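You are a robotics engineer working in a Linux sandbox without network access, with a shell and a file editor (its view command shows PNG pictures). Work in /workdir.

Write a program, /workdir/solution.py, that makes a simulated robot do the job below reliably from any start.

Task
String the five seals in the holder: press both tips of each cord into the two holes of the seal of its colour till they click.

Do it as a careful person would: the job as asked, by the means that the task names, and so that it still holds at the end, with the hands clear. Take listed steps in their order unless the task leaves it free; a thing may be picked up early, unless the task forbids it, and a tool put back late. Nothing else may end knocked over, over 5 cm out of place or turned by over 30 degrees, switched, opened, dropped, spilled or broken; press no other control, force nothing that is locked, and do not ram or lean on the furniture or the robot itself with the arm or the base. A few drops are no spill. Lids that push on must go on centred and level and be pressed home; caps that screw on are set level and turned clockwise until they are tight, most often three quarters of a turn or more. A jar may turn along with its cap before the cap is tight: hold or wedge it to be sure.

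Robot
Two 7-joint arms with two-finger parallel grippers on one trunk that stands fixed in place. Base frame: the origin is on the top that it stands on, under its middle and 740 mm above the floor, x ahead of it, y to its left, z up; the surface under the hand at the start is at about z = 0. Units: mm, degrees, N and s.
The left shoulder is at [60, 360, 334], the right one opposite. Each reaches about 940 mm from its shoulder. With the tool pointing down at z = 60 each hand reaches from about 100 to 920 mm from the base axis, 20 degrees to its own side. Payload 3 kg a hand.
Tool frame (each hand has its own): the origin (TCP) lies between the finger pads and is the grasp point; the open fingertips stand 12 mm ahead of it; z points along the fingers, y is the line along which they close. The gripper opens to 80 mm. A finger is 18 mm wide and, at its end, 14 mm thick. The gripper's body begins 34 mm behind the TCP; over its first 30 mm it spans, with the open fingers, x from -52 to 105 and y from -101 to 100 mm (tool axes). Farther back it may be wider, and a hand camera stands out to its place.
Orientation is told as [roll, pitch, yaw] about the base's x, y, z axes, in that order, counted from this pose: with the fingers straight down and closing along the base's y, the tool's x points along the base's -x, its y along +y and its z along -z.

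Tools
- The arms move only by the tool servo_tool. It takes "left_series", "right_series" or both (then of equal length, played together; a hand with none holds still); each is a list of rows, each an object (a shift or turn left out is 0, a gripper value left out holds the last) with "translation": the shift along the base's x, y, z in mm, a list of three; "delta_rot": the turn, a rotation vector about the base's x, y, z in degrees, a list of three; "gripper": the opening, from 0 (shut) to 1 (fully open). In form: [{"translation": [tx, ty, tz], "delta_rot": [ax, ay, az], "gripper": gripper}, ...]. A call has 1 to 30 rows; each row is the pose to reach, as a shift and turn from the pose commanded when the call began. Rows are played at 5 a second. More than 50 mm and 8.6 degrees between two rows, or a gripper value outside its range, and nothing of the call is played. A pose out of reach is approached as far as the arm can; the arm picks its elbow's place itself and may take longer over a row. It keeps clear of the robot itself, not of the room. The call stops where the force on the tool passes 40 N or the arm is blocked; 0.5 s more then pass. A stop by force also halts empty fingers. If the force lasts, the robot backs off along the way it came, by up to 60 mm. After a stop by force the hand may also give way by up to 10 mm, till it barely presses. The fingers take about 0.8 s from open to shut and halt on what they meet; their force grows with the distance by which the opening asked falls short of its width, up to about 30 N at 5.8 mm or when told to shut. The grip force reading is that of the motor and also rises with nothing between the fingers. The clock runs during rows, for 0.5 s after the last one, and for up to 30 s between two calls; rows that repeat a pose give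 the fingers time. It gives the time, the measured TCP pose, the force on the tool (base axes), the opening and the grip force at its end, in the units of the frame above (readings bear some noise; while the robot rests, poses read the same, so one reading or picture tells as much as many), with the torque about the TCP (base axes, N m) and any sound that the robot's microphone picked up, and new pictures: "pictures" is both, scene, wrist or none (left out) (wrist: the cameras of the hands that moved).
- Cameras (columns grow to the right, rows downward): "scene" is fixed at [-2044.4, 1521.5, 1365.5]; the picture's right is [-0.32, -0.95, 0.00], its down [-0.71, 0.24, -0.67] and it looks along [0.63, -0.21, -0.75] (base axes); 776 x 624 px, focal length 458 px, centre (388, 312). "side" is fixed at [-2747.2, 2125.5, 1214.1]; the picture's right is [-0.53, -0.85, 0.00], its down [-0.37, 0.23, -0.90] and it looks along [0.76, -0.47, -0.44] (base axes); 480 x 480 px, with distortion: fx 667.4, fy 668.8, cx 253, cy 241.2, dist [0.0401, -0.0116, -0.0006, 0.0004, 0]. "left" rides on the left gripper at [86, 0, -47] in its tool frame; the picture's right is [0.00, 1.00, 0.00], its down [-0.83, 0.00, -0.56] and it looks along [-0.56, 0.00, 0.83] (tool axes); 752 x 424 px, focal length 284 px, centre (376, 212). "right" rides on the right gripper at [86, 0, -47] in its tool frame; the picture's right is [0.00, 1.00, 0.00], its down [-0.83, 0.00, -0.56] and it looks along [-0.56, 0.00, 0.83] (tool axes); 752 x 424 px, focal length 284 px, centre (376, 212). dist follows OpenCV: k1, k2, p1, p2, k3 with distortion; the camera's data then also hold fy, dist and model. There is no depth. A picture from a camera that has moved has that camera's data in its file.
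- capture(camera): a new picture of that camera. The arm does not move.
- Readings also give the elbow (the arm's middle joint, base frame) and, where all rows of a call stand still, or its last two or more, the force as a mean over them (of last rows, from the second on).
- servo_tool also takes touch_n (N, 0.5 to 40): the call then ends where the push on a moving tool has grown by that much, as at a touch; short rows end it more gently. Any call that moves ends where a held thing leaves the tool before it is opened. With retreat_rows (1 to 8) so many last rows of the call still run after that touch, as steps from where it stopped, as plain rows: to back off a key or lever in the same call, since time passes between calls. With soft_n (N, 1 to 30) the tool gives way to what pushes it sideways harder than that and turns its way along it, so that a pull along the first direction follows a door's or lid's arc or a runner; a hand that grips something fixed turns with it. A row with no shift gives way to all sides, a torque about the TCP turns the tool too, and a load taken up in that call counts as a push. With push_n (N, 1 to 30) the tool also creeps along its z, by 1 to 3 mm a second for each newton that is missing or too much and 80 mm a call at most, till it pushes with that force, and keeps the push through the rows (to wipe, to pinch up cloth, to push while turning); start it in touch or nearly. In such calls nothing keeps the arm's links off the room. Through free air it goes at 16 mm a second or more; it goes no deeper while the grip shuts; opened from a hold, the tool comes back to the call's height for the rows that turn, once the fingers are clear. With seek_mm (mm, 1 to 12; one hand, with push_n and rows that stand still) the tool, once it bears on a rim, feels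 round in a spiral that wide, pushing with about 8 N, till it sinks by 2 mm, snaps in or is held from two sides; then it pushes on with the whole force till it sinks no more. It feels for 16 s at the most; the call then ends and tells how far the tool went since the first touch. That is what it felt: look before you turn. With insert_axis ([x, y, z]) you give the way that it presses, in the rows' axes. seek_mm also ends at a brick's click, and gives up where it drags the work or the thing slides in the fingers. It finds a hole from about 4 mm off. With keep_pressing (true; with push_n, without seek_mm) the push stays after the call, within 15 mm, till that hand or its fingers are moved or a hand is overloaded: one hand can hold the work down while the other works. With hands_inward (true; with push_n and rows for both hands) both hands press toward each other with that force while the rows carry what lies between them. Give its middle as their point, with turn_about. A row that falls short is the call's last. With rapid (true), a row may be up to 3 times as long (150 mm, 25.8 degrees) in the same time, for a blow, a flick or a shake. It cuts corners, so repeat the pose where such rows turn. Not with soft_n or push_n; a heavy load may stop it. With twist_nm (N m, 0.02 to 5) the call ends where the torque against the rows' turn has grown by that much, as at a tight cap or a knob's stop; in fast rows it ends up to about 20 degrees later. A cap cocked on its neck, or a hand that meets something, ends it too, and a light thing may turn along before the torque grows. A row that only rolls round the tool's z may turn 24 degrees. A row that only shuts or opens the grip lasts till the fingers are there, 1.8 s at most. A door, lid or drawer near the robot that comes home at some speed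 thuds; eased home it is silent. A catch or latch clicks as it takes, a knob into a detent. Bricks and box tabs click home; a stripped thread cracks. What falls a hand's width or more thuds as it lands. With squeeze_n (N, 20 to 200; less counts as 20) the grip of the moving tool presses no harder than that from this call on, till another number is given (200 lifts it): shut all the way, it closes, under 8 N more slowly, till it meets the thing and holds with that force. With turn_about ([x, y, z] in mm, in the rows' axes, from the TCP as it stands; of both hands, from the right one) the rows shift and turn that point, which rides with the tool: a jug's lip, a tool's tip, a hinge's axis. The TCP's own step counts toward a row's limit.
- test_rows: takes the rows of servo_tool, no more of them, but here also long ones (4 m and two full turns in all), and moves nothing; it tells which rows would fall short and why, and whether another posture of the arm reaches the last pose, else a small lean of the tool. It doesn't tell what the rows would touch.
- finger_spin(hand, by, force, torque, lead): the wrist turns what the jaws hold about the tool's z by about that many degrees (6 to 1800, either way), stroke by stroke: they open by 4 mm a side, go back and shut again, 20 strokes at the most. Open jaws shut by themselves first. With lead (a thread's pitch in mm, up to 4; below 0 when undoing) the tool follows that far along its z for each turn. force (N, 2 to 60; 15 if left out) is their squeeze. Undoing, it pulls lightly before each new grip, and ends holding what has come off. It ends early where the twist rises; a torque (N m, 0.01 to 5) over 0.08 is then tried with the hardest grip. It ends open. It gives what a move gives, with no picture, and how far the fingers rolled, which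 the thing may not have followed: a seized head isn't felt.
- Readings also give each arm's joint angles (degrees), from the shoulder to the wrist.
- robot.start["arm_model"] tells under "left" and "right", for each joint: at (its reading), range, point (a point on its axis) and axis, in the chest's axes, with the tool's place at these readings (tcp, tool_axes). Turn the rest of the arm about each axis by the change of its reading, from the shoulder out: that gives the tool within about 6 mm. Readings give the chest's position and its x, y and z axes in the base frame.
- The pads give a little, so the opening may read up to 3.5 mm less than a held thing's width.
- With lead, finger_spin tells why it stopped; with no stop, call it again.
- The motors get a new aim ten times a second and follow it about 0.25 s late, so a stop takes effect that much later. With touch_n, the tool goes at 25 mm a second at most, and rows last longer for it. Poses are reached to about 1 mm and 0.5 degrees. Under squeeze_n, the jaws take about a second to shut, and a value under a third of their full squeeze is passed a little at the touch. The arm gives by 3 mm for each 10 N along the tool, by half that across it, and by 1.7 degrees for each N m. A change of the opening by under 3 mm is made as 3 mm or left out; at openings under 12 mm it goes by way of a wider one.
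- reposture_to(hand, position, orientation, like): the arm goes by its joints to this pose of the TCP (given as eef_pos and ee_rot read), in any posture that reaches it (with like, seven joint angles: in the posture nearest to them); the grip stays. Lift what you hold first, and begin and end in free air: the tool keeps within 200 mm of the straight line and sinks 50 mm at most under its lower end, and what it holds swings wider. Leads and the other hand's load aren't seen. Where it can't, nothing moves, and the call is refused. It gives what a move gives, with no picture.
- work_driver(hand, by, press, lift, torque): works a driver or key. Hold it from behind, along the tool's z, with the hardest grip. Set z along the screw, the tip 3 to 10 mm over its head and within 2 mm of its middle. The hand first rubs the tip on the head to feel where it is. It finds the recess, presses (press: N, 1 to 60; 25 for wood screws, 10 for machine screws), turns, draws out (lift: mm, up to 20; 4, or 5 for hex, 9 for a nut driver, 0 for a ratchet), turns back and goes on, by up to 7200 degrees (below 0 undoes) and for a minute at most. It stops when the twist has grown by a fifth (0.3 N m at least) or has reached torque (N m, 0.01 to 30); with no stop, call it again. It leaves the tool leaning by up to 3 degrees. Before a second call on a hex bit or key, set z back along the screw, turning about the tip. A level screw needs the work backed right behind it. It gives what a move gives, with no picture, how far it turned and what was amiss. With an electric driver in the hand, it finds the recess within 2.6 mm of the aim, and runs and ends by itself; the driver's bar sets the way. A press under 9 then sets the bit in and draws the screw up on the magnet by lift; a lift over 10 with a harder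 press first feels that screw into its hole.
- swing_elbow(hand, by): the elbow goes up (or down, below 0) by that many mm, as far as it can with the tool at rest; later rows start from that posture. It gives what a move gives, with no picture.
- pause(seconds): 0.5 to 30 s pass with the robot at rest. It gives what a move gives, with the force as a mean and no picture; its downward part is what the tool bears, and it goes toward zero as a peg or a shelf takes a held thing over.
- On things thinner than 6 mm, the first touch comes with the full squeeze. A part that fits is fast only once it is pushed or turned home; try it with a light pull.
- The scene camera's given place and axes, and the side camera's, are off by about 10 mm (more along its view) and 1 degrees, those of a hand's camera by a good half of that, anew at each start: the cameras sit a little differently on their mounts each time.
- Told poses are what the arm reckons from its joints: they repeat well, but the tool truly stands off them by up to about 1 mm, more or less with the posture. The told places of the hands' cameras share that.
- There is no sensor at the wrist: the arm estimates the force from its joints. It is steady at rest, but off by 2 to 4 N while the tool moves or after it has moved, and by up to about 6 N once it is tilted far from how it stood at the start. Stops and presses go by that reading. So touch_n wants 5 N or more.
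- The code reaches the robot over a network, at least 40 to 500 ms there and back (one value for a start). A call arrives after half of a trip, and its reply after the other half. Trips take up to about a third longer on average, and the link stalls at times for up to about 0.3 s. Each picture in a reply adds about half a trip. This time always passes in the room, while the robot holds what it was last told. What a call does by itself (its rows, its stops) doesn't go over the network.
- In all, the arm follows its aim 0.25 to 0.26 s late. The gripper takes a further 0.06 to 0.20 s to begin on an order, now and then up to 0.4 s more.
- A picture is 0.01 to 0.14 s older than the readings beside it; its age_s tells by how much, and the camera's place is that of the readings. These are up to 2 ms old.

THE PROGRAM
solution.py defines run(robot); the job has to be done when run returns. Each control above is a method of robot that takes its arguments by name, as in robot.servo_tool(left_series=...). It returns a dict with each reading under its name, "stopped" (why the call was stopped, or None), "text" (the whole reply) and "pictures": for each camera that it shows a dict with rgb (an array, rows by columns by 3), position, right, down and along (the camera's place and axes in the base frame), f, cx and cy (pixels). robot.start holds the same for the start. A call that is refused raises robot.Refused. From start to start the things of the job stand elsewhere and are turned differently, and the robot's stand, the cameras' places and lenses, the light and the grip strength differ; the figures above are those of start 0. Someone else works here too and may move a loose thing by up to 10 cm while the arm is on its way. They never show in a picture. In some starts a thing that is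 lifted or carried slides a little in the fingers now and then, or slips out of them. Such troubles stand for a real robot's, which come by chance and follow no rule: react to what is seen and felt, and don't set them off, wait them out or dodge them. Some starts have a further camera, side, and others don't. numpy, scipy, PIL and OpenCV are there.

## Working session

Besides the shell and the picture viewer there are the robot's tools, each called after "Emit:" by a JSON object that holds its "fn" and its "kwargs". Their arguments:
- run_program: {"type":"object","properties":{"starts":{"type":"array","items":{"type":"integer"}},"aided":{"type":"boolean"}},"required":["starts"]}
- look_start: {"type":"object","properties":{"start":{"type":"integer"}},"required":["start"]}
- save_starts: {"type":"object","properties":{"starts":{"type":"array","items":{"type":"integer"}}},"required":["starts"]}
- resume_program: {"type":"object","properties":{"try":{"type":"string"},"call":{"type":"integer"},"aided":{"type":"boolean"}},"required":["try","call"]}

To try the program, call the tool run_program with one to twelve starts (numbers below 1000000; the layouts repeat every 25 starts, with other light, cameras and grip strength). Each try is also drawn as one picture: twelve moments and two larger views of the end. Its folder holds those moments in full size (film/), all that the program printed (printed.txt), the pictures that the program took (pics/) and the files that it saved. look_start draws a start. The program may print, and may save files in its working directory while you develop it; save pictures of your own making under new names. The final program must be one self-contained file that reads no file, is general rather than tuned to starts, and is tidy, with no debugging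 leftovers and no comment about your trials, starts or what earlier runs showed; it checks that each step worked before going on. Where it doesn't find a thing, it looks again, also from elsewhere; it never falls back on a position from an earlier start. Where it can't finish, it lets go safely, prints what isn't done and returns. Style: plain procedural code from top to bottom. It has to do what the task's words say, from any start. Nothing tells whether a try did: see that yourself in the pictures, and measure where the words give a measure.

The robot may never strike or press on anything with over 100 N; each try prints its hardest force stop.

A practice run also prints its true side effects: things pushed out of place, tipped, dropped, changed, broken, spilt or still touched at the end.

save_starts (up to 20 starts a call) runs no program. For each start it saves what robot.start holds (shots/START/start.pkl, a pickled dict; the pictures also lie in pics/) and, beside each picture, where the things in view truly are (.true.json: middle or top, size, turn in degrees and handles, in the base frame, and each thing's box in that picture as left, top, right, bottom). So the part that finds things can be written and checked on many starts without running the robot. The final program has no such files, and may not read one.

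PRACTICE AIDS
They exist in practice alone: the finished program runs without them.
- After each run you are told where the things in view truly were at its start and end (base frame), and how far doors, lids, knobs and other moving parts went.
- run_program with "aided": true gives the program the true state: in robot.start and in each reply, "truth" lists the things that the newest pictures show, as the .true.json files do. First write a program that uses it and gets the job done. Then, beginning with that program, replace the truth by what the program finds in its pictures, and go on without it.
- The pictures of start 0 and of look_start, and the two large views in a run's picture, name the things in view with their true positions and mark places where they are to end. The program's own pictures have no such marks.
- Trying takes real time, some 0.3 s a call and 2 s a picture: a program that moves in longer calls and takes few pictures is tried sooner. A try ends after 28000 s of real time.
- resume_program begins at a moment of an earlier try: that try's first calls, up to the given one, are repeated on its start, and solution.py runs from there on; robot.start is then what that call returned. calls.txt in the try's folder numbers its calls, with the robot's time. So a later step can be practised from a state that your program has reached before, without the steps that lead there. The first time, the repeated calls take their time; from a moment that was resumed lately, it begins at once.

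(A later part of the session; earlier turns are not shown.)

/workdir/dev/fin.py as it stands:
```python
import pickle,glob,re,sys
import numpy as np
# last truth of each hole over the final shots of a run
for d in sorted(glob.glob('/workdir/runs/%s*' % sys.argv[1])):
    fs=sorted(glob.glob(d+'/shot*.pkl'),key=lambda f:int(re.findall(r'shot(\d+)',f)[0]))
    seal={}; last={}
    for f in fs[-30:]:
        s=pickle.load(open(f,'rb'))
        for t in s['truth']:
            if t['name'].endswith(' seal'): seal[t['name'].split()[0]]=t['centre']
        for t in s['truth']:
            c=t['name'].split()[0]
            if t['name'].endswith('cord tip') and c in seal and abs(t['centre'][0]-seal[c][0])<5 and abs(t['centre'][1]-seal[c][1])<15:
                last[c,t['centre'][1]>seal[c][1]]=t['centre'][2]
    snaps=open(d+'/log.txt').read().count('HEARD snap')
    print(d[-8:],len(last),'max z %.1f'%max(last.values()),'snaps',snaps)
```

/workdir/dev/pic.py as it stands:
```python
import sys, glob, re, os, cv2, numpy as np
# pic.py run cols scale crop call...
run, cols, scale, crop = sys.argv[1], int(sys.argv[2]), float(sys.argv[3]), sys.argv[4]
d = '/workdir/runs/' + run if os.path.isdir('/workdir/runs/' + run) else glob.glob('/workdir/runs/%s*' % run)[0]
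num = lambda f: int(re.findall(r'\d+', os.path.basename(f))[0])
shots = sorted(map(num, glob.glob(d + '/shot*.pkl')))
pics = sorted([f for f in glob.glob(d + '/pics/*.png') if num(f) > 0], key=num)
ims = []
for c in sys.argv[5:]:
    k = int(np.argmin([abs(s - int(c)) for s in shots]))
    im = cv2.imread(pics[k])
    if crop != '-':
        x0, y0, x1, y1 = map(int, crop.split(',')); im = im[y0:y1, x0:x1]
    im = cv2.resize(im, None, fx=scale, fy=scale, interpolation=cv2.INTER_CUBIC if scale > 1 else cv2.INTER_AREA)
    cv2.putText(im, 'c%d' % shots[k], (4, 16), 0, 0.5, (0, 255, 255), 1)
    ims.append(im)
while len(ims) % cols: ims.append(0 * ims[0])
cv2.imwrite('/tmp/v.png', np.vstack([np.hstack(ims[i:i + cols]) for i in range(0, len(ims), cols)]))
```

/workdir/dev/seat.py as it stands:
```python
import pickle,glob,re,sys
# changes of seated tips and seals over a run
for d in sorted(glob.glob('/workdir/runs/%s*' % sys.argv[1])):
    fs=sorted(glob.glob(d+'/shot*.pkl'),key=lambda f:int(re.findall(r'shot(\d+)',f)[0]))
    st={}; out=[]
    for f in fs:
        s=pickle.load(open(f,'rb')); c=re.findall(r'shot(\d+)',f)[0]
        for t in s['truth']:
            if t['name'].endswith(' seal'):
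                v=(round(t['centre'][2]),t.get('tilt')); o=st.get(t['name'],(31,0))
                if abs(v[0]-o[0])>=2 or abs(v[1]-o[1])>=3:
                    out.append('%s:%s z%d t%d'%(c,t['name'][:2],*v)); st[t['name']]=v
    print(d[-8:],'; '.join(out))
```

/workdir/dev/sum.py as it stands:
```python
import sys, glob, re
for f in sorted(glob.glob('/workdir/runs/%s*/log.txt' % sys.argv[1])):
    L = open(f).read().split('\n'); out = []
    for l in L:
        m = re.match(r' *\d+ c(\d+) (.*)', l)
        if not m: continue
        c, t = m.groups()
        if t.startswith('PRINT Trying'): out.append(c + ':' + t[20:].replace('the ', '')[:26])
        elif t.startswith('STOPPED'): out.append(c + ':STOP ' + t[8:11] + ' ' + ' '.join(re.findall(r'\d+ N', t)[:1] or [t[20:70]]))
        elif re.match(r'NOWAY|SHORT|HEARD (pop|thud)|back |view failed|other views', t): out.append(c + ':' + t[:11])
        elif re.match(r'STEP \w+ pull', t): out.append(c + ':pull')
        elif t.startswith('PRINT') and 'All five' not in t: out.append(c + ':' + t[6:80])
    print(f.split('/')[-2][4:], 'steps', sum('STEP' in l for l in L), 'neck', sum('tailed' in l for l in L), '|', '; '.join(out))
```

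Emit:
{"fn": "run_program", "kwargs": {"starts": [150,153,154,157,158,159,161,163,164,167,169,173], "aided": true}}

```text
start 150: the program ran to its end; ended at 1536 s after 1188 calls; force stops 0; side effects: none; picture: runs/023_start150/film.png
truly, at the start (base frame, mm): seal chart middle [434.0, -86.0, 89.0], turned -72.0 degrees; box of seals middle [516.0, 600.0, 50.0], turned -85.0 degrees; green cord cone middle [556.0, -470.0, 84.0], turned -90.0 degrees
truly, at the end (base frame, mm): red cord middle [239.0, 204.0, 65.0]; red cord tip middle [271.0, 180.0, 60.0], turned 62.0 degrees; red cord tip middle [271.0, 201.0, 60.0], turned -34.0 degrees; gold cord middle [268.0, 115.0, 62.0]; gold cord tip middle [271.0, 100.0, 60.0], turned 22.0 degrees; gold cord tip middle [271.0, 121.0, 60.0], turned -156.0 degrees; blue cord middle [239.0, 15.0, 61.0]; blue cord tip middle [271.0, 20.0, 60.0], turned 20.0 degrees; blue cord tip middle [271.0, 41.0, 61.0], turned 65.0 degrees; green cord middle [253.0, -23.0, 54.0]; green cord tip middle [271.0, -40.0, 60.0], turned -160.0 degrees; green cord tip middle [271.0, -60.0, 60.0], turned 117.0 degrees; white cord middle [283.0, -97.0, 61.0]; white cord tip middle [271.0, -141.0, 61.0], turned -155.0 degrees; white cord tip middle [271.0, -120.0, 60.0], turned 163.0 degrees; green cord cone middle [556.0, -470.0, 84.0], turned -90.0 degrees
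All five seals are strung.

start 153: the program ran to its end; ended at 1513 s after 1001 calls; force stops 0; side effects: none; picture: runs/023_start153/film.png
truly, at the start (base frame, mm): red cord middle [132.0, -40.0, 2.0]; gold cord middle [47.0, 220.0, 2.0]; blue cord middle [70.0, -163.0, 2.0]; green cord middle [151.0, 143.0, 2.0]; white cord middle [95.0, 63.0, 2.0]; seal chart middle [443.0, 131.0, 89.0], turned -84.0 degrees; red seal middle [271.0, 190.0, 31.0], turned -90.0 degrees; box of seals middle [516.0, 600.0, 50.0], turned -85.0 degrees; white seal middle [271.0, -130.0, 31.0], turned -90.0 degrees; green seal middle [271.0, -50.0, 31.0], turned -90.0 degrees; gold seal middle [271.0, 110.0, 31.0], turned -90.0 degrees; blue seal middle [271.0, 30.0, 31.0], turned -90.0 degrees
truly, at the end (base frame, mm): red cord middle [235.0, 190.0, 67.0]; red cord tip middle [271.0, 180.0, 60.0], turned 78.0 degrees; red cord tip middle [271.0, 201.0, 60.0], turned -11.0 degrees; gold cord middle [301.0, 124.0, 65.0]; gold cord tip middle [271.0, 99.0, 60.0], turned 111.0 degrees; blue cord middle [241.0, 49.0, 66.0]; blue cord tip middle [271.0, 19.0, 60.0], turned 83.0 degrees; green cord middle [287.0, -76.0, 54.0]; green cord tip middle [271.0, -40.0, 60.0], turned -19.0 degrees; white cord middle [255.0, -101.0, 57.0]; white cord tip middle [271.0, -141.0, 60.0], turned 17.0 degrees; white cord tip middle [271.0, -120.0, 60.0], turned -163.0 degrees; green cord cone middle [556.0, -470.0, 84.0], turned -90.0 degrees; white cord cone middle [506.0, -590.0, 84.0], turned -90.0 degrees; box of seals middle [516.0, 600.0, 50.0], turned -85.0 degrees; seal chart middle [443.0, 131.0, 89.0], turned -84.0 degrees
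All five seals are strung.

start 154: the program ran to its end; ended at 1272 s after 978 calls; force stops 0; side effects: none; picture: runs/023_start154/film.png
truly, at the start (base frame, mm): red cord middle [116.0, -116.0, 2.0]; gold cord middle [125.0, 150.0, 2.0]; gold cord tip middle [193.0, 171.0, 4.0], turned -89.0 degrees; gold cord tip middle [194.0, 132.0, 4.0], turned -89.0 degrees; blue cord middle [79.0, -180.0, 2.0]; blue cord tip middle [139.0, -218.0, 4.0], turned -107.0 degrees; green cord middle [113.0, 87.0, 2.0]; green cord tip middle [183.0, 72.0, 4.0], turned -117.0 degrees; white cord middle [116.0, -45.0, 2.0]; seal chart middle [532.0, 30.0, 89.0], turned -95.0 degrees; white seal middle [271.0, -180.0, 31.0], turned -90.0 degrees; green seal middle [271.0, -100.0, 31.0], turned -90.0 degrees; blue seal middle [271.0, -20.0, 31.0], turned -90.0 degrees; red seal middle [271.0, 140.0, 31.0], turned -90.0 degrees; gold seal middle [271.0, 60.0, 31.0], turned -90.0 degrees; green cord cone middle [556.0, -520.0, 84.0], turned -90.0 degrees
truly, at the end (base frame, mm): red cord middle [276.0, 103.0, 68.0]; red cord tip middle [271.0, 130.0, 60.0], turned -26.0 degrees; red cord tip middle [271.0, 151.0, 60.0], turned -27.0 degrees; gold cord middle [255.0, 33.0, 62.0]; gold cord tip middle [271.0, 70.0, 60.0], turned -58.0 degrees; gold cord tip middle [271.0, 49.0, 60.0], turned -152.0 degrees; blue cord middle [289.0, -51.0, 70.0]; blue cord tip middle [271.0, -10.0, 60.0], turned 148.0 degrees; blue cord tip middle [271.0, -30.0, 60.0], turned -169.0 degrees; green cord middle [298.0, -120.0, 67.0]; green cord tip middle [271.0, -90.0, 60.0], turned 111.0 degrees; green cord tip middle [271.0, -111.0, 60.0], turned -73.0 degrees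; white cord middle [255.0, -199.0, 61.0]; white cord tip middle [271.0, -170.0, 60.0], turned -151.0 degrees; white cord tip middle [271.0, -191.0, 60.0], turned -107.0 degrees; green cord cone middle [556.0, -520.0, 84.0], turned -90.0 degrees
All five seals are strung.

start 157: the program ran to its end; ended at 1523 s after 1069 calls; force stops 0; side effects: none; picture: runs/023_start157/film.png
truly, at the start (base frame, mm): seal chart middle [406.0, 22.0, 89.0], turned -83.0 degrees; green cord cone middle [556.0, -570.0, 84.0], turned -90.0 degrees; gold seal middle [271.0, 10.0, 31.0], turned -90.0 degrees; white cord cone middle [506.0, -690.0, 84.0], turned -90.0 degrees; red seal middle [271.0, 90.0, 31.0], turned -90.0 degrees; blue seal middle [271.0, -70.0, 31.0], turned -90.0 degrees; green seal middle [271.0, -150.0, 31.0], turned -90.0 degrees; white seal middle [271.0, -230.0, 31.0], turned -90.0 degrees
truly, at the end (base frame, mm): red cord middle [242.0, 69.0, 61.0]; red cord tip middle [271.0, 101.0, 60.0], turned -99.0 degrees; red cord tip middle [271.0, 80.0, 60.0], turned -25.0 degrees; gold cord middle [246.0, 30.0, 56.0]; gold cord tip middle [271.0, 20.0, 60.0], turned 109.0 degrees; gold cord tip middle [271.0, -1.0, 60.0], turned -27.0 degrees; blue cord middle [301.0, -54.0, 63.0]; blue cord tip middle [271.0, -81.0, 60.0], turned -161.0 degrees; blue cord tip middle [271.0, -60.0, 60.0], turned 147.0 degrees; green cord middle [301.0, -133.0, 65.0]; green cord tip middle [271.0, -140.0, 60.0], turned 27.0 degrees; green cord tip middle [271.0, -161.0, 60.0], turned 36.0 degrees; white cord middle [246.0, -220.0, 61.0]; white cord tip middle [271.0, -240.0, 60.0], turned -153.0 degrees; white cord tip middle [271.0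, -219.0, 60.0], turned 161.0 degrees; green cord cone middle [556.0, -570.0, 84.0], turned -90.0 degrees
All five seals are strung.

start 158: the program ran to its end; ended at 2022 s after 1225 calls; force stops 0; side effects: seal red tipped; picture: runs/023_start158/film.png
truly, at the start (base frame, mm): red cord middle [113.0, -65.0, 2.0]; gold cord middle [30.0, 174.0, 2.0]; blue cord middle [72.0, -183.0, 2.0]; green cord middle [86.0, 107.0, 2.0]; white cord middle [145.0, 30.0, 2.0]; box of seals middle [516.0, 600.0, 50.0], turned -85.0 degrees; seal chart middle [408.0, 84.0, 89.0], turned -93.0 degrees; red seal middle [271.0, 190.0, 31.0], turned -90.0 degrees; white seal middle [271.0, -130.0, 31.0], turned -90.0 degrees; green seal middle [271.0, -50.0, 31.0], turned -90.0 degrees; blue seal middle [271.0, 30.0, 31.0], turned -90.0 degrees
truly, at the end (base frame, mm): red cord middle [350.0, -30.0, 42.0]; red cord tip middle [348.0, 32.0, 44.0], turned -167.0 degrees; red cord tip middle [323.0, -20.0, 4.0], turned 10.0 degrees; gold cord middle [259.0, 113.0, 57.0]; gold cord tip middle [271.0, 121.0, 60.0], turned 161.0 degrees; gold cord tip middle [271.0, 100.0, 60.0], turned -30.0 degrees; blue cord middle [234.0, 26.0, 67.0]; blue cord tip middle [271.0, 20.0, 60.0], turned 11.0 degrees; green cord middle [248.0, -47.0, 48.0]; green cord tip middle [271.0, -40.0, 60.0], turned 92.0 degrees; green cord tip middle [271.0, -61.0, 60.0], turned -35.0 degrees; white cord middle [245.0, -105.0, 63.0]; white cord tip middle [271.0, -141.0, 60.0], turned -62.0 degrees; white cord tip middle [271.0, -120.0, 60.0], turned 153.0 degrees; green cord cone middle [556.0, -470.0, 84.0], turned -90.0 degrees; white cord cone middle [506.0, -590.0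, 84.0], turned -90.0 degrees
Not done: 2 red tip(s) not in the seal.

start 159: the program ran to its end; ended at 1280 s after 946 calls; force stops 0; side effects: none; picture: runs/023_start159/film.png
truly, at the start (base frame, mm): box of seals middle [516.0, 600.0, 50.0], turned -85.0 degrees; seal chart middle [489.0, -19.0, 89.0], turned -86.0 degrees; green seal middle [271.0, -50.0, 31.0], turned -90.0 degrees; white seal middle [271.0, -130.0, 31.0], turned -90.0 degrees; blue seal middle [271.0, 30.0, 31.0], turned -90.0 degrees; red seal middle [271.0, 190.0, 31.0], turned -90.0 degrees
truly, at the end (base frame, mm): red cord middle [237.0, 196.0, 65.0]; red cord tip middle [271.0, 200.0, 61.0], turned -126.0 degrees; red cord tip middle [271.0, 179.0, 60.0], turned 109.0 degrees; gold cord middle [275.0, 147.0, 68.0]; gold cord tip middle [272.0, 120.0, 60.0], turned -108.0 degrees; blue cord middle [236.0, 33.0, 61.0]; green cord middle [257.0, -15.0, 65.0]; green cord tip middle [271.0, -40.0, 61.0], turned -72.0 degrees; green cord tip middle [271.0, -61.0, 60.0], turned 152.0 degrees; white cord middle [249.0, -106.0, 62.0]; white cord tip middle [271.0, -120.0, 60.0], turned 162.0 degrees; white cord tip middle [271.0, -141.0, 60.0], turned -62.0 degrees; green cord cone middle [556.0, -470.0, 84.0], turned -90.0 degrees; white cord cone middle [506.0, -590.0, 84.0], turned -90.0 degrees; box of seals middle [516.0, 600.0, 50.0], turned -85.0 degrees
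All five seals are strung.

start 161: the program ran to its end; ended at 1167 s after 940 calls; force stops 0; side effects: none; picture: runs/023_start161/film.png
truly, at the start (base frame, mm): red cord middle [108.0, -34.0, 2.0]; gold cord middle [66.0, 203.0, 2.0]; blue cord middle [57.0, -138.0, 2.0]; green cord middle [80.0, 124.0, 2.0]; white cord middle [106.0, 53.0, 2.0]; seal chart middle [443.0, 32.0, 89.0], turned -76.0 degrees; box of seals middle [516.0, 600.0, 50.0], turned -85.0 degrees; red seal middle [271.0, 190.0, 31.0], turned -90.0 degrees; gold seal middle [271.0, 110.0, 31.0], turned -90.0 degrees; white seal middle [271.0, -130.0, 31.0], turned -90.0 degrees; green seal middle [271.0, -50.0, 31.0], turned -90.0 degrees; blue seal middle [271.0, 30.0, 31.0], turned -90.0 degrees
truly, at the end (base frame, mm): red cord middle [300.0, 206.0, 68.0]; red cord tip middle [271.0, 180.0, 60.0], turned 70.0 degrees; red cord tip middle [271.0, 201.0, 60.0], turned -64.0 degrees; gold cord middle [283.0, 127.0, 68.0]; blue cord middle [238.0, 41.0, 56.0]; blue cord tip middle [271.0, 40.0, 60.0], turned -139.0 degrees; blue cord tip middle [271.0, 19.0, 60.0], turned 175.0 degrees; green cord middle [257.0, -17.0, 64.0]; green cord tip middle [271.0, -40.0, 60.0], turned -102.0 degrees; green cord tip middle [271.0, -61.0, 60.0], turned 71.0 degrees; white cord middle [243.0, -112.0, 60.0]; white cord tip middle [271.0, -140.0, 60.0], turned -73.0 degrees; white cord tip middle [271.0, -119.0, 60.0], turned 152.0 degrees; green cord cone middle [556.0, -470.0, 84.0], turned -90.0 degrees; white cord cone middle [506.0, -590.0, 84.0], turned -90.0 degrees; box of seals middle [516.0, 600.0, 50.0], turned -85.0 degrees
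All five seals are strung.

start 163: the program ran to its end; ended at 1538 s after 1073 calls; force stops 1, the hardest at 56 N; side effects: none; picture: runs/023_start163/film.png
truly, at the start (base frame, mm): seal chart middle [481.0, 14.0, 89.0], turned -114.0 degrees; red seal middle [271.0, 190.0, 31.0], turned -90.0 degrees; box of seals middle [516.0, 600.0, 50.0], turned -85.0 degrees; white seal middle [271.0, -130.0, 31.0], turned -90.0 degrees; green seal middle [271.0, -50.0, 31.0], turned -90.0 degrees
truly, at the end (base frame, mm): red cord middle [286.0, 222.0, 68.0]; red cord tip middle [271.0, 180.0, 60.0], turned -17.0 degrees; red cord tip middle [271.0, 200.0, 60.0], turned -103.0 degrees; gold cord middle [240.0, 129.0, 62.0]; gold cord tip middle [271.0, 100.0, 60.0], turned -145.0 degrees; blue cord tip middle [271.0, 20.0, 60.0], turned -75.0 degrees; green cord middle [249.0, -24.0, 57.0]; green cord tip middle [271.0, -39.0, 60.0], turned -75.0 degrees; green cord tip middle [271.0, -60.0, 60.0], turned -114.0 degrees; white cord middle [251.0, -105.0, 63.0]; white cord tip middle [271.0, -141.0, 60.0], turned 169.0 degrees; white cord tip middle [271.0, -120.0, 60.0], turned -62.0 degrees; green cord cone middle [556.0, -470.0, 84.0], turned -90.0 degrees; white cord cone middle [506.0, -590.0, 84.0], turned -90.0 degrees; box of seals middle [516.0, 600.0, 50.0], turned -85.0 degrees
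All five seals are strung.

start 164: the program ran to its end; ended at 1842 s after 1213 calls; force stops 0; side effects: none; picture: runs/023_start164/film.png
truly, at the start (base frame, mm): seal chart middle [537.0, -70.0, 89.0], turned -92.0 degrees; white seal middle [271.0, -230.0, 31.0], turned -90.0 degrees; green cord cone middle [556.0, -570.0, 84.0], turned -90.0 degrees; green seal middle [271.0, -150.0, 31.0], turned -90.0 degrees; blue seal middle [271.0, -70.0, 31.0], turned -90.0 degrees; gold seal middle [271.0, 10.0, 31.0], turned -90.0 degrees; white cord cone middle [506.0, -690.0, 84.0], turned -90.0 degrees
truly, at the end (base frame, mm): red cord middle [245.0, 89.0, 60.0]; red cord tip middle [271.0, 80.0, 60.0], turned 147.0 degrees; red cord tip middle [271.0, 101.0, 60.0], turned -74.0 degrees; gold cord middle [257.0, -22.0, 60.0]; gold cord tip middle [271.0, 20.0, 60.0], turned 29.0 degrees; gold cord tip middle [271.0, -1.0, 60.0], turned 164.0 degrees; blue cord middle [239.0, -82.0, 61.0]; blue cord tip middle [271.0, -60.0, 60.0], turned 118.0 degrees; blue cord tip middle [271.0, -81.0, 60.0], turned -152.0 degrees; green cord middle [244.0, -170.0, 64.0]; green cord tip middle [271.0, -160.0, 60.0], turned 153.0 degrees; green cord tip middle [271.0, -139.0, 60.0], turned 11.0 degrees; white cord middle [268.0, -259.0, 58.0]; white cord tip middle [271.0, -219.0, 60.0], turned -117.0 degrees; white cord tip middle [271.0, -240.0, 60.0], turned 63.0 degrees; green cord cone middle [556.0, -570.0, 84.0], turned -90.0 degrees
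All five seals are strung.

start 167: the program ran to its end; ended at 1261 s after 982 calls; force stops 0; side effects: none; picture: runs/023_start167/film.png
truly, at the start (base frame, mm): seal chart middle [477.0, -101.0, 89.0], turned -110.0 degrees; red seal middle [271.0, 190.0, 31.0], turned -90.0 degrees; gold seal middle [271.0, 110.0, 31.0], turned -90.0 degrees; white seal middle [271.0, -130.0, 31.0], turned -90.0 degrees; green seal middle [271.0, -50.0, 31.0], turned -90.0 degrees; box of seals middle [516.0, 600.0, 50.0], turned -85.0 degrees; blue seal middle [271.0, 30.0, 31.0], turned -90.0 degrees; green cord cone middle [556.0, -470.0, 84.0], turned -90.0 degrees
truly, at the end (base frame, mm): red cord middle [273.0, 191.0, 62.0]; red cord tip middle [271.0, 200.0, 60.0], turned -125.0 degrees; red cord tip middle [271.0, 179.0, 60.0], turned 107.0 degrees; blue cord middle [238.0, 39.0, 59.0]; blue cord tip middle [271.0, 40.0, 60.0], turned 27.0 degrees; blue cord tip middle [271.0, 19.0, 60.0], turned -107.0 degrees; green cord middle [288.0, -20.0, 55.0]; green cord tip middle [271.0, -39.0, 60.0], turned 14.0 degrees; green cord tip middle [271.0, -60.0, 60.0], turned -31.0 degrees; white cord middle [244.0, -109.0, 60.0]; white cord tip middle [271.0, -120.0, 60.0], turned -74.0 degrees; white cord tip middle [271.0, -141.0, 60.0], turned -118.0 degrees; green cord cone middle [556.0, -470.0, 84.0], turned -90.0 degrees; white cord cone middle [506.0, -590.0, 84.0], turned -90.0 degrees; box of seals middle [516.0, 600.0, 50.0], turned -85.0 degrees; seal chart middle [477.0, -101.0, 89.0], turned -110.0 degrees
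All five seals are strung.

start 169: the program ran to its end; ended at 1269 s after 918 calls; force stops 0; side effects: none; picture: runs/023_start169/film.png
truly, at the start (base frame, mm): seal chart middle [492.0, -48.0, 89.0], turned -76.0 degrees; box of seals middle [516.0, 600.0, 50.0], turned -85.0 degrees; green cord cone middle [556.0, -470.0, 84.0], turned -90.0 degrees; blue seal middle [271.0, 30.0, 31.0], turned -90.0 degrees; gold seal middle [271.0, 110.0, 31.0], turned -90.0 degrees
truly, at the end (base frame, mm): red cord middle [241.0, 210.0, 63.0]; red cord tip middle [272.0, 180.0, 60.0], turned -19.0 degrees; red cord tip middle [271.0, 201.0, 60.0], turned 159.0 degrees; gold cord middle [248.0, 121.0, 61.0]; gold cord tip middle [271.0, 99.0, 60.0], turned 170.0 degrees; blue cord middle [247.0, 41.0, 56.0]; blue cord tip middle [271.0, 40.0, 60.0], turned -28.0 degrees; blue cord tip middle [271.0, 19.0, 60.0], turned -31.0 degrees; green cord middle [288.0, -22.0, 54.0]; green cord tip middle [271.0, -39.0, 60.0], turned -117.0 degrees; green cord tip middle [271.0, -60.0, 60.0], turned 18.0 degrees; white cord middle [248.0, -105.0, 61.0]; white cord tip middle [271.0, -119.0, 60.0], turned -73.0 degrees; white cord tip middle [271.0, -140.0, 60.0], turned -162.0 degrees; green cord cone middle [556.0, -470.0, 84.0], turned -90.0 degrees; white cord cone middle [506.0, -590.0, 84.0], turned -90.0 degrees
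All five seals are strung.

start 173: the program ran to its end; ended at 1301 s after 1039 calls; force stops 0; side effects: none; picture: runs/023_start173/film.png
truly, at the start (base frame, mm): seal chart middle [452.0, 47.0, 89.0], turned -116.0 degrees; box of seals middle [516.0, 650.0, 50.0], turned -85.0 degrees; green seal middle [271.0, 0.0, 31.0], turned -90.0 degrees; blue seal middle [271.0, 80.0, 31.0], turned -90.0 degrees; white seal middle [271.0, -80.0, 31.0], turned -90.0 degrees; gold seal middle [271.0, 160.0, 31.0], turned -90.0 degrees; red seal middle [271.0, 240.0, 31.0], turned -90.0 degrees
truly, at the end (base frame, mm): red cord middle [264.0, 203.0, 63.0]; red cord tip middle [271.0, 229.0, 60.0], turned -17.0 degrees; red cord tip middle [271.0, 250.0, 60.0], turned 72.0 degrees; gold cord middle [244.0, 172.0, 66.0]; gold cord tip middle [271.0, 149.0, 60.0], turned 169.0 degrees; gold cord tip middle [271.0, 170.0, 60.0], turned -10.0 degrees; blue cord middle [277.0, 42.0, 68.0]; blue cord tip middle [271.0, 91.0, 60.0], turned -157.0 degrees; blue cord tip middle [271.0, 70.0, 60.0], turned 63.0 degrees; green cord middle [301.0, -14.0, 64.0]; green cord tip middle [271.0, 11.0, 60.0], turned 102.0 degrees; green cord tip middle [271.0, -10.0, 61.0], turned -10.0 degrees; white cord middle [272.0, -117.0, 65.0]; white cord tip middle [271.0, -69.0, 60.0], turned 57.0 degrees; white cord tip middle [271.0, -90.0, 60.0], turned -80.0 degrees; white cord cone middle [506.0, -540.0, 84.0], turned -90.0 degrees
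All five seals are strung.
```

```bash
cd /workdir && python3 dev/sum.py 023 | cut -c1-700 && python3 dev/seat.py 023 | cut -c1-300; python3 dev/fin.py 023
```

```text
start150 steps 29 neck 0 | 232:NOWAY right; 232:arm finds no way to its ne
start153 steps 24 neck 0 | 130:other views
start154 steps 23 neck 0 | 115:other views; 133:arm finds no way to its ne
start157 steps 26 neck 0 | 
start158 steps 31 neck 3 | 164:HEARD thud; 166:pull; 186:red cord cannot be taken a; 191:pull; 210:red cord cannot be taken a; 215:pull; 235:red cord cannot be taken a; 240:pull; 260:red cord cannot be taken a; 265:pull; 284:red cord cannot be taken a; 870:pull; 891:red cord cannot be taken a; 909:NOWAY right; 909:arm finds no way to its ne; 1029:pull; 1049:red cord cannot be taken a; 1054:pull; 1073:red cord cannot be taken a; 1078:pull; 1098:red cord cannot be taken a; 1113:a red tip is not home.; 1216:a red tip is not in its ho; 1223:Not done: 2 red tip(s) not in the seal.
start159 steps 22 neck 0 | 
start161 steps 21 neck 0 | 70:other views; 101:other views
start163 steps 26 neck 0 | 470:other views; 618:NOWAY right; 618:arm finds no way to its ne; 1055:STOP ser 56 N
start164 steps 30 neck 0 | 109:SHORT row 1; 109:hand fell short of its aim; 133:arm finds no way to its ne; 164:STOP rep  stopped (left hand): the held thing left the tool; 164:HEARD thud; 164:arm was stopped on its way; 218:arm finds no way to its ne; 851:something lies under finge
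start167 steps 23 neck 0 | 69:other views; 89:SHORT row 6
start169 steps 21 neck 0 | 69:other views
start173 steps 24 neck 0 | 759:arm finds no way to its ne
start150 
start153 
start154 
start157 
start158 166:re z34 t55
start159 
start161 
start163 
start164 
start167 
start169 
start173 
start150 10 max z 61.0 snaps 10
start153 10 max z 60.0 snaps 10
start154 10 max z 60.0 snaps 10
start157 10 max z 60.0 snaps 10
start158 8 max z 60.0 snaps 9
start159 10 max z 61.0 snaps 10
start161 10 max z 60.0 snaps 10
start163 10 max z 60.0 snaps 10
start164 10 max z 60.0 snaps 10
start167 10 max z 60.0 snaps 10
start169 10 max z 60.0 snaps 10
start173 8 max z 61.0 snaps 10
```

```bash
cd /workdir && awk '{c=substr($2,2)+0} c>=110 && c<=170' runs/023_start158/log.txt | cut -c1-230; sed -n 146,167p runs/023_start158/calls.txt | tr '\n' ';'; ls runs/023_start158/shot1[2-8]*; echo; awk '{c=substr($2,2)+0} c>=95 && c<=175' runs/023_start164/log.txt | cut -c1-200; echo; awk '{c=substr($2,2)+0} c>=1035' runs/023_start163/log.txt | cut -c1-200; sed -n 1045,1062p runs/023_start163/calls.txt | tr '\n' ';'
```

```text
 202 c117 held -0.5 -0.25 brass 1.00 T-me [-1.3 -0.6 -0.2] yaw -85.0 tilt 6
 206 c120 holes [271.  189.6  54. ] -0.2 [[271.0, 190.0, 31.0]]
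 206 c120 above 0 0 [271.2 200.   54. ] T-me [-1.3  0.1 -0. ] yaw -84.0 tilt 6
 215 c128 probe 0  4.6:0 3.3:3 2.9:4 1.8:7 1.4:10 0.9:13 0.7:16
 223 c135 pushed False d[-0.4 -0.4] f[-1. -2.]  6.8:18 6.5:21 6.0:23 5.7:25 1.7:20 1.6:24 1.6:29
 240 c148 tail 0 0 [ 0.2 -0.3  4.8]  11.1:2 9.6:2 8.5:4 8.5:6 T-me [-0.2 -1.   4.5] yaw -83.0 tilt 4 0.9
 249 c156 HEARD snap
 251 c158 tailed True d[ 0.2 -0.3] f[2. 0.]  8.6:6 8.5:9 8.4:13 8.4:15 8.3:17 8.2:21 6.5:20 5.0:20 T-me [-0.2  0.   1.5] yaw -83.0 tilt 4 0.9
 260 c164 HEARD thud
 264 c166 open .- oo oo oo oo
 264 c166 survey 0 re(323,-20,100)
 264 c166 choices [('red', -27.0), ('gold', 5.6), ('blue', 7.1), ('green', 3.0), ('white', 3.4)]
 264 c166 STEP red pull 16
146 239.1 s servo_tool;147 240.6 s pause;148 241.0 s capture;149 242.3 s servo_tool;150 243.4 s servo_tool;151 244.6 s servo_tool;152 245.6 s servo_tool;153 246.7 s servo_tool;154 247.9 s servo_tool;155 249.0 s servo_tool;156 250.1 s servo_tool;157 251.5 s pause;158 251.8 s capture;159 253.2 s servo_tool;160 255.1 s servo_tool;161 256.4 s servo_tool;162 258.1 s servo_tool;163 260.3 s servo_tool;164 262.6 s reposture_to;165 264.0 s pause;166 264.4 s capture;167 276.4 s reposture_to;runs/023_start158/shot120.pkl
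runs/023_start158/shot1201.pkl
runs/023_start158/shot1206.pkl
runs/023_start158/shot1212.pkl
runs/023_start158/shot1215.pkl
runs/023_start158/shot1220.pkl
runs/023_start158/shot148.pkl
runs/023_start158/shot158.pkl
runs/023_start158/shot166.pkl
runs/023_start158/shot171.pkl
runs/023_start158/shot175.pkl
runs/023_start158/shot179.pkl
runs/023_start158/shot183.pkl
runs/023_start158/shot186.pkl

 172 c96 open oo oo oo oo oo
 172 c96 survey 0 re(133,96,180)(110,130,180)
 172 c96 STEP red move left [133.  96.   4.] (0, 180, 0) 1.9
 175 c97 views [-35.4 -35.4  30. ] [0. 0. 0.] [103.5  34.3] 24
 180 c99 REFUSED reposture_to it found no way there; nothing left [-14.0, 27.0, 79.0, 152.0, -62.0, 46.0, -36.0] [-25.0, 38.0, 86.0, 166.0, -76.0, 39.0, -47.0]
 189 c105 fit [131.8  96.    3.6] 179 2 T-me [ 0.2 -0.   0.4] yaw -91.0 tilt 90
 193 c106 REFUSED reposture_to it found no way there; nothing left [-32.0, 12.0, 105.0, 166.0, -10.0, 10.0, -100.0] [-21.0, 22.0, 76.0, 167.0, -72.0, 19.0, -57.0]
 195 c107 REFUSED reposture_to it found no way there; nothing left [-27.0, 17.0, 91.0, 166.0, -41.0, 15.0, -78.0] [-21.0, 22.0, 76.0, 167.0, -72.0, 19.0, -57.0]
 195 c107 REFUSED reposture_to it found no way there; nothing left [-27.0, 17.0, 91.0, 166.0, -41.0, 15.0, -78.0] [-24.0, 19.0, 83.0, 166.0, -57.0, 17.0, -68.0]
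 195 c107 detour 1 [-27.0, 17.0, 91.0, 166.0, -41.0, 15.0, -78.0] [-20.0, 22.0, 71.0, 168.0, -79.0, 21.0, -52.0]
 198 c108 REFUSED reposture_to it found no way there; nothing left [-14.0, 15.0, 72.0, 158.0, -68.0, 20.0, -57.0] [-20.0, 22.0, 71.0, 168.0, -79.0, 21.0, -52.0]
 198 c109 SHORT row 11 (row 11: the arm would meet the robot's body; short by 10.0 mm and 1.0 degrees)
 202 c109 PRINT Trying again: the hand fell short of its aim.
 212 c115 open oo oo oo oo oo
 212 c115 survey 0 re(110,130,180)(132,96,180)
 212 c115 STEP red move left [110. 130.   4.] (0, 180, 0) 5.2
 212 c115 views [ -0. -50.   0.] [0. 0. 0.] [40.7 34.3] 21
 226 c123 fit [110.5 130.2   4.3] 179 3 T-me [-1.5 -0.2 -0.3] yaw -91.0 tilt 90
 233 c127 gripped 2.0 [-0.4 -1.   2. ] 6.6 
 235 c128 lay [105.7  79.9   4. ] -180 3.3 False False
 238 c129 REFUSED reposture_to it found no way there; nothing left [83.0, 0.0, -32.0, 169.0, -110.0, -8.0, -16.0] [1.0, 9.0, 54.0, 167.0, -91.0, 8.0, -40.0]
 241 c130 REFUSED reposture_to it found no way there; nothing left [42.0, 5.0, 11.0, 168.0, -102.0, -0.0, -27.0] [1.0, 9.0, 54.0, 167.0, -91.0, 8.0, -40.0]
 243 c131 REFUSED reposture_to it found no way there; nothing left [22.0, 7.0, 32.0, 167.0, -96.0, 4.0, -34.0] [1.0, 9.0, 54.0, 167.0, -91.0, 8.0, -40.0]
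 245 c132 REFUSED reposture_to it found no way there; nothing left [13.0, 8.0, 42.0, 167.0, -94.0, 6.0, -36.0] [1.0, 9.0, 54.0, 167.0, -91.0, 8.0, -40.0]
 246 c133 REFUSED reposture_to it found no way there; nothing left [9.0, 9.0, 46.0, 167.0, -93.0, 6.0, -38.0] [1.0, 9.0, 54.0, 167.0, -91.0, 8.0, -40.0]
 246 c133 REFUSED reposture_to it found no way there; nothing left [9.0, 9.0, 46.0, 167.0, -93.0, 6.0, -38.0] [5.0, 9.0, 50.0, 167.0, -92.0, 7.0, -39.0]
 246 c133 detour 3 [9.0, 9.0, 46.0, 167.0, -93.0, 6.0, -38.0] [-21.0, 28.0, 73.0, 166.0, -80.0, 27.0, -52.0]
 246 c133 REFUSED reposture_to it found no way there; nothing left [9.0, 9.0, 46.0, 167.0, -93.0, 6.0, -38.0] [-17.0, 23.0, 74.0, 166.0, -76.0, 28.0, -50.0]
 246 c133 REFUSED reposture_to it found no way there; nothing left [9.0, 9.0, 46.0, 167.0, -93.0, 6.0, -38.0] [-4.0, 16.0, 60.0, 166.0, -84.0, 17.0, -44.0]
 246 c133 PRINT Trying again: the arm finds no way to its next posture.
 246 c133 lay [131.8  60.    4. ] -155 5.2 False False
 246 c133 REFUSED reposture_to it found no way there; nothing left [9.0, 9.0, 46.0, 167.0, -93.0, 6.0, -38.0] [-21.0, 25.0, 72.0, 164.0, -81.0, 24.0, -32.0]
 246 c133 REFUSED reposture_to it found no way there; nothing left [9.0, 9.0, 46.0, 167.0, -93.0, 6.0, -38.0] [-6.0, 17.0, 59.0, 166.0, -87.0, 15.0, -35.0]
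 246 c133 detour 1 [9.0, 9.0, 46.0, 167.0, -93.0, 6.0, -38.0] [-24.0, 31.0, 72.0, 164.0, -80.0, 30.0, -31.0]
 246 c133 REFUSED reposture_to it found no way there; nothing left [9.0, 9.0, 46.0, 167.0, -93.0, 6.0, -38.0] [-1.0, 4.0, 72.0, 165.0, -69.0, 29.0, -33.0]
 246 c133 REFUSED reposture_to it found no way there; nothing left [9.0, 9.0, 46.0, 167.0, -93.0, 6.0, -38.0] [4.0, 6.0, 59.0, 166.0, -81.0, 17.0, -35.0]
 246 c133 detour 2 [9.0, 9.0, 46.0, 167.0, -93.0, 6.0, -38.0] [-24.0, 31.0, 72.0, 164.0, -80.0, 30.0, -31.0]
 246 c133 REFUSED reposture_to it found no way there; nothing left [9.0, 9.0, 46.0, 167.0, -93.0, 6.0, -38.0] [-2.0, 4.0, 72.0, 166.0, -75.0, 26.0, -31.0]
 246 c133 REFUSED reposture_to it found no way there; nothing left [9.0, 9.0, 46.0, 167.0, -93.0, 6.0, -38.0] [4.0, 6.0, 59.0, 166.0, -84.0, 16.0, -35.0]
 246 c133 detour 3 [9.0, 9.0, 46.0, 167.0, -93.0, 6.0, -38.0] [-24.0, 31.0, 72.0, 164.0, -80.0, 30.0, -31.0]
 246 c133 REFUSED reposture_to it found no way there; nothing left [9.0, 9.0, 46.0, 167.0, -93.0, 6.0, -38.0] [-2.0, 3.0, 72.0, 166.0, -76.0, 26.0, -35.0]
 246 c133 REFUSED reposture_to it found no way there; nothing left [9.0, 9.0, 46.0, 167.0, -93.0, 6.0, -38.0] [4.0, 6.0, 59.0, 166.0, -84.0, 16.0, -37.0]
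 263 c141 open oo oo oo oo oo
 276 c150 survey 3 re(139,86,-149)
 276 c150 STEP red move left [139.3  86.1   4. ] (40, 0, -45) 7.9
 279 c151 views [ 25.  -43.3   0. ] [0. 0. 0.] [40.8 14.3] 20
 287 c157 fit [139.8  84.4   5.3] -163 -2 T-me [ 0.2 -0.4 -1.3] yaw 107.0 tilt 90
 294 c161 gripped 2.7 [ 1.  -0.9  4.1] 6.6 
 296 c162 lay [105.7  79.9   4. ] -180 5.4 True False
 298 c164 STOPPED reposture_to stopped (left hand): the held thing left the tool; the commanded pose is now the measured 
 298 c164 HEARD thud
 299 c164 PRINT Trying again: the arm was stopped on its way.
 305 c169 open oo oo oo oo oo

1487 c1040 gaps green right 42 133 2 [([0.91, 0.63], '[-0.   0.7  0.4]'), ([1.03, 0.72], '[-0.   0.6  0.4')]
1502 c1051 gaps white right 138 133 2 [([0.66, 0.57], '[-0.3  0.3  0.4'), ([0.62, 0.59], '[-0.4  0.5  0.4')]
1508 c1055 STOPPED servo_tool stopped in row 4 (right hand): the force on the tool passed its limit at 56 N (the reading
1523 c1066 gaps white right 42 108 4 [([0.54, 0.44], '[-0.3  0.3  0.4'), ([0.54, 0.46], '[-0.4  0.5  0.4')]
1531 c1070 open -- -- -- -- --
1531 c1070 survey 0 
1537 c1073 PRINT All five seals are strung.
1045 1495.5 s servo_tool;1046 1496.8 s pause;1047 1497.0 s capture;1048 1498.5 s servo_tool;1049 1499.8 s pause;1050 1500.1 s capture;1051 1502.0 s servo_tool;1052 1503.0 s servo_tool;1053 1505.8 s reposture_to;1054 1508.6 s reposture_to;1055 1510.2 s servo_tool;1056 1511.2 s servo_tool;1057 1512.7 s reposture_to;1058 1514.1 s reposture_to;1059 1515.3 s reposture_to;1060 1516.9 s servo_tool;1061 1518.1 s pause;1062 1518.4 s capture;
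```

```bash
cd /workdir && python3 dev/pic.py 023_start158 2 1 - 120 148 158 166; grep -n "press\b" runs/023_start158/log.txt | head -3
```

```text
21: 161 c88 STEP red press right [118. 117.   4.] (45, 0, 0) 0
26: 187 c107 press 1 -132 30
88: 607 c339 STEP green press right [118. -91.   4.] (45, 0, 0) 0
```

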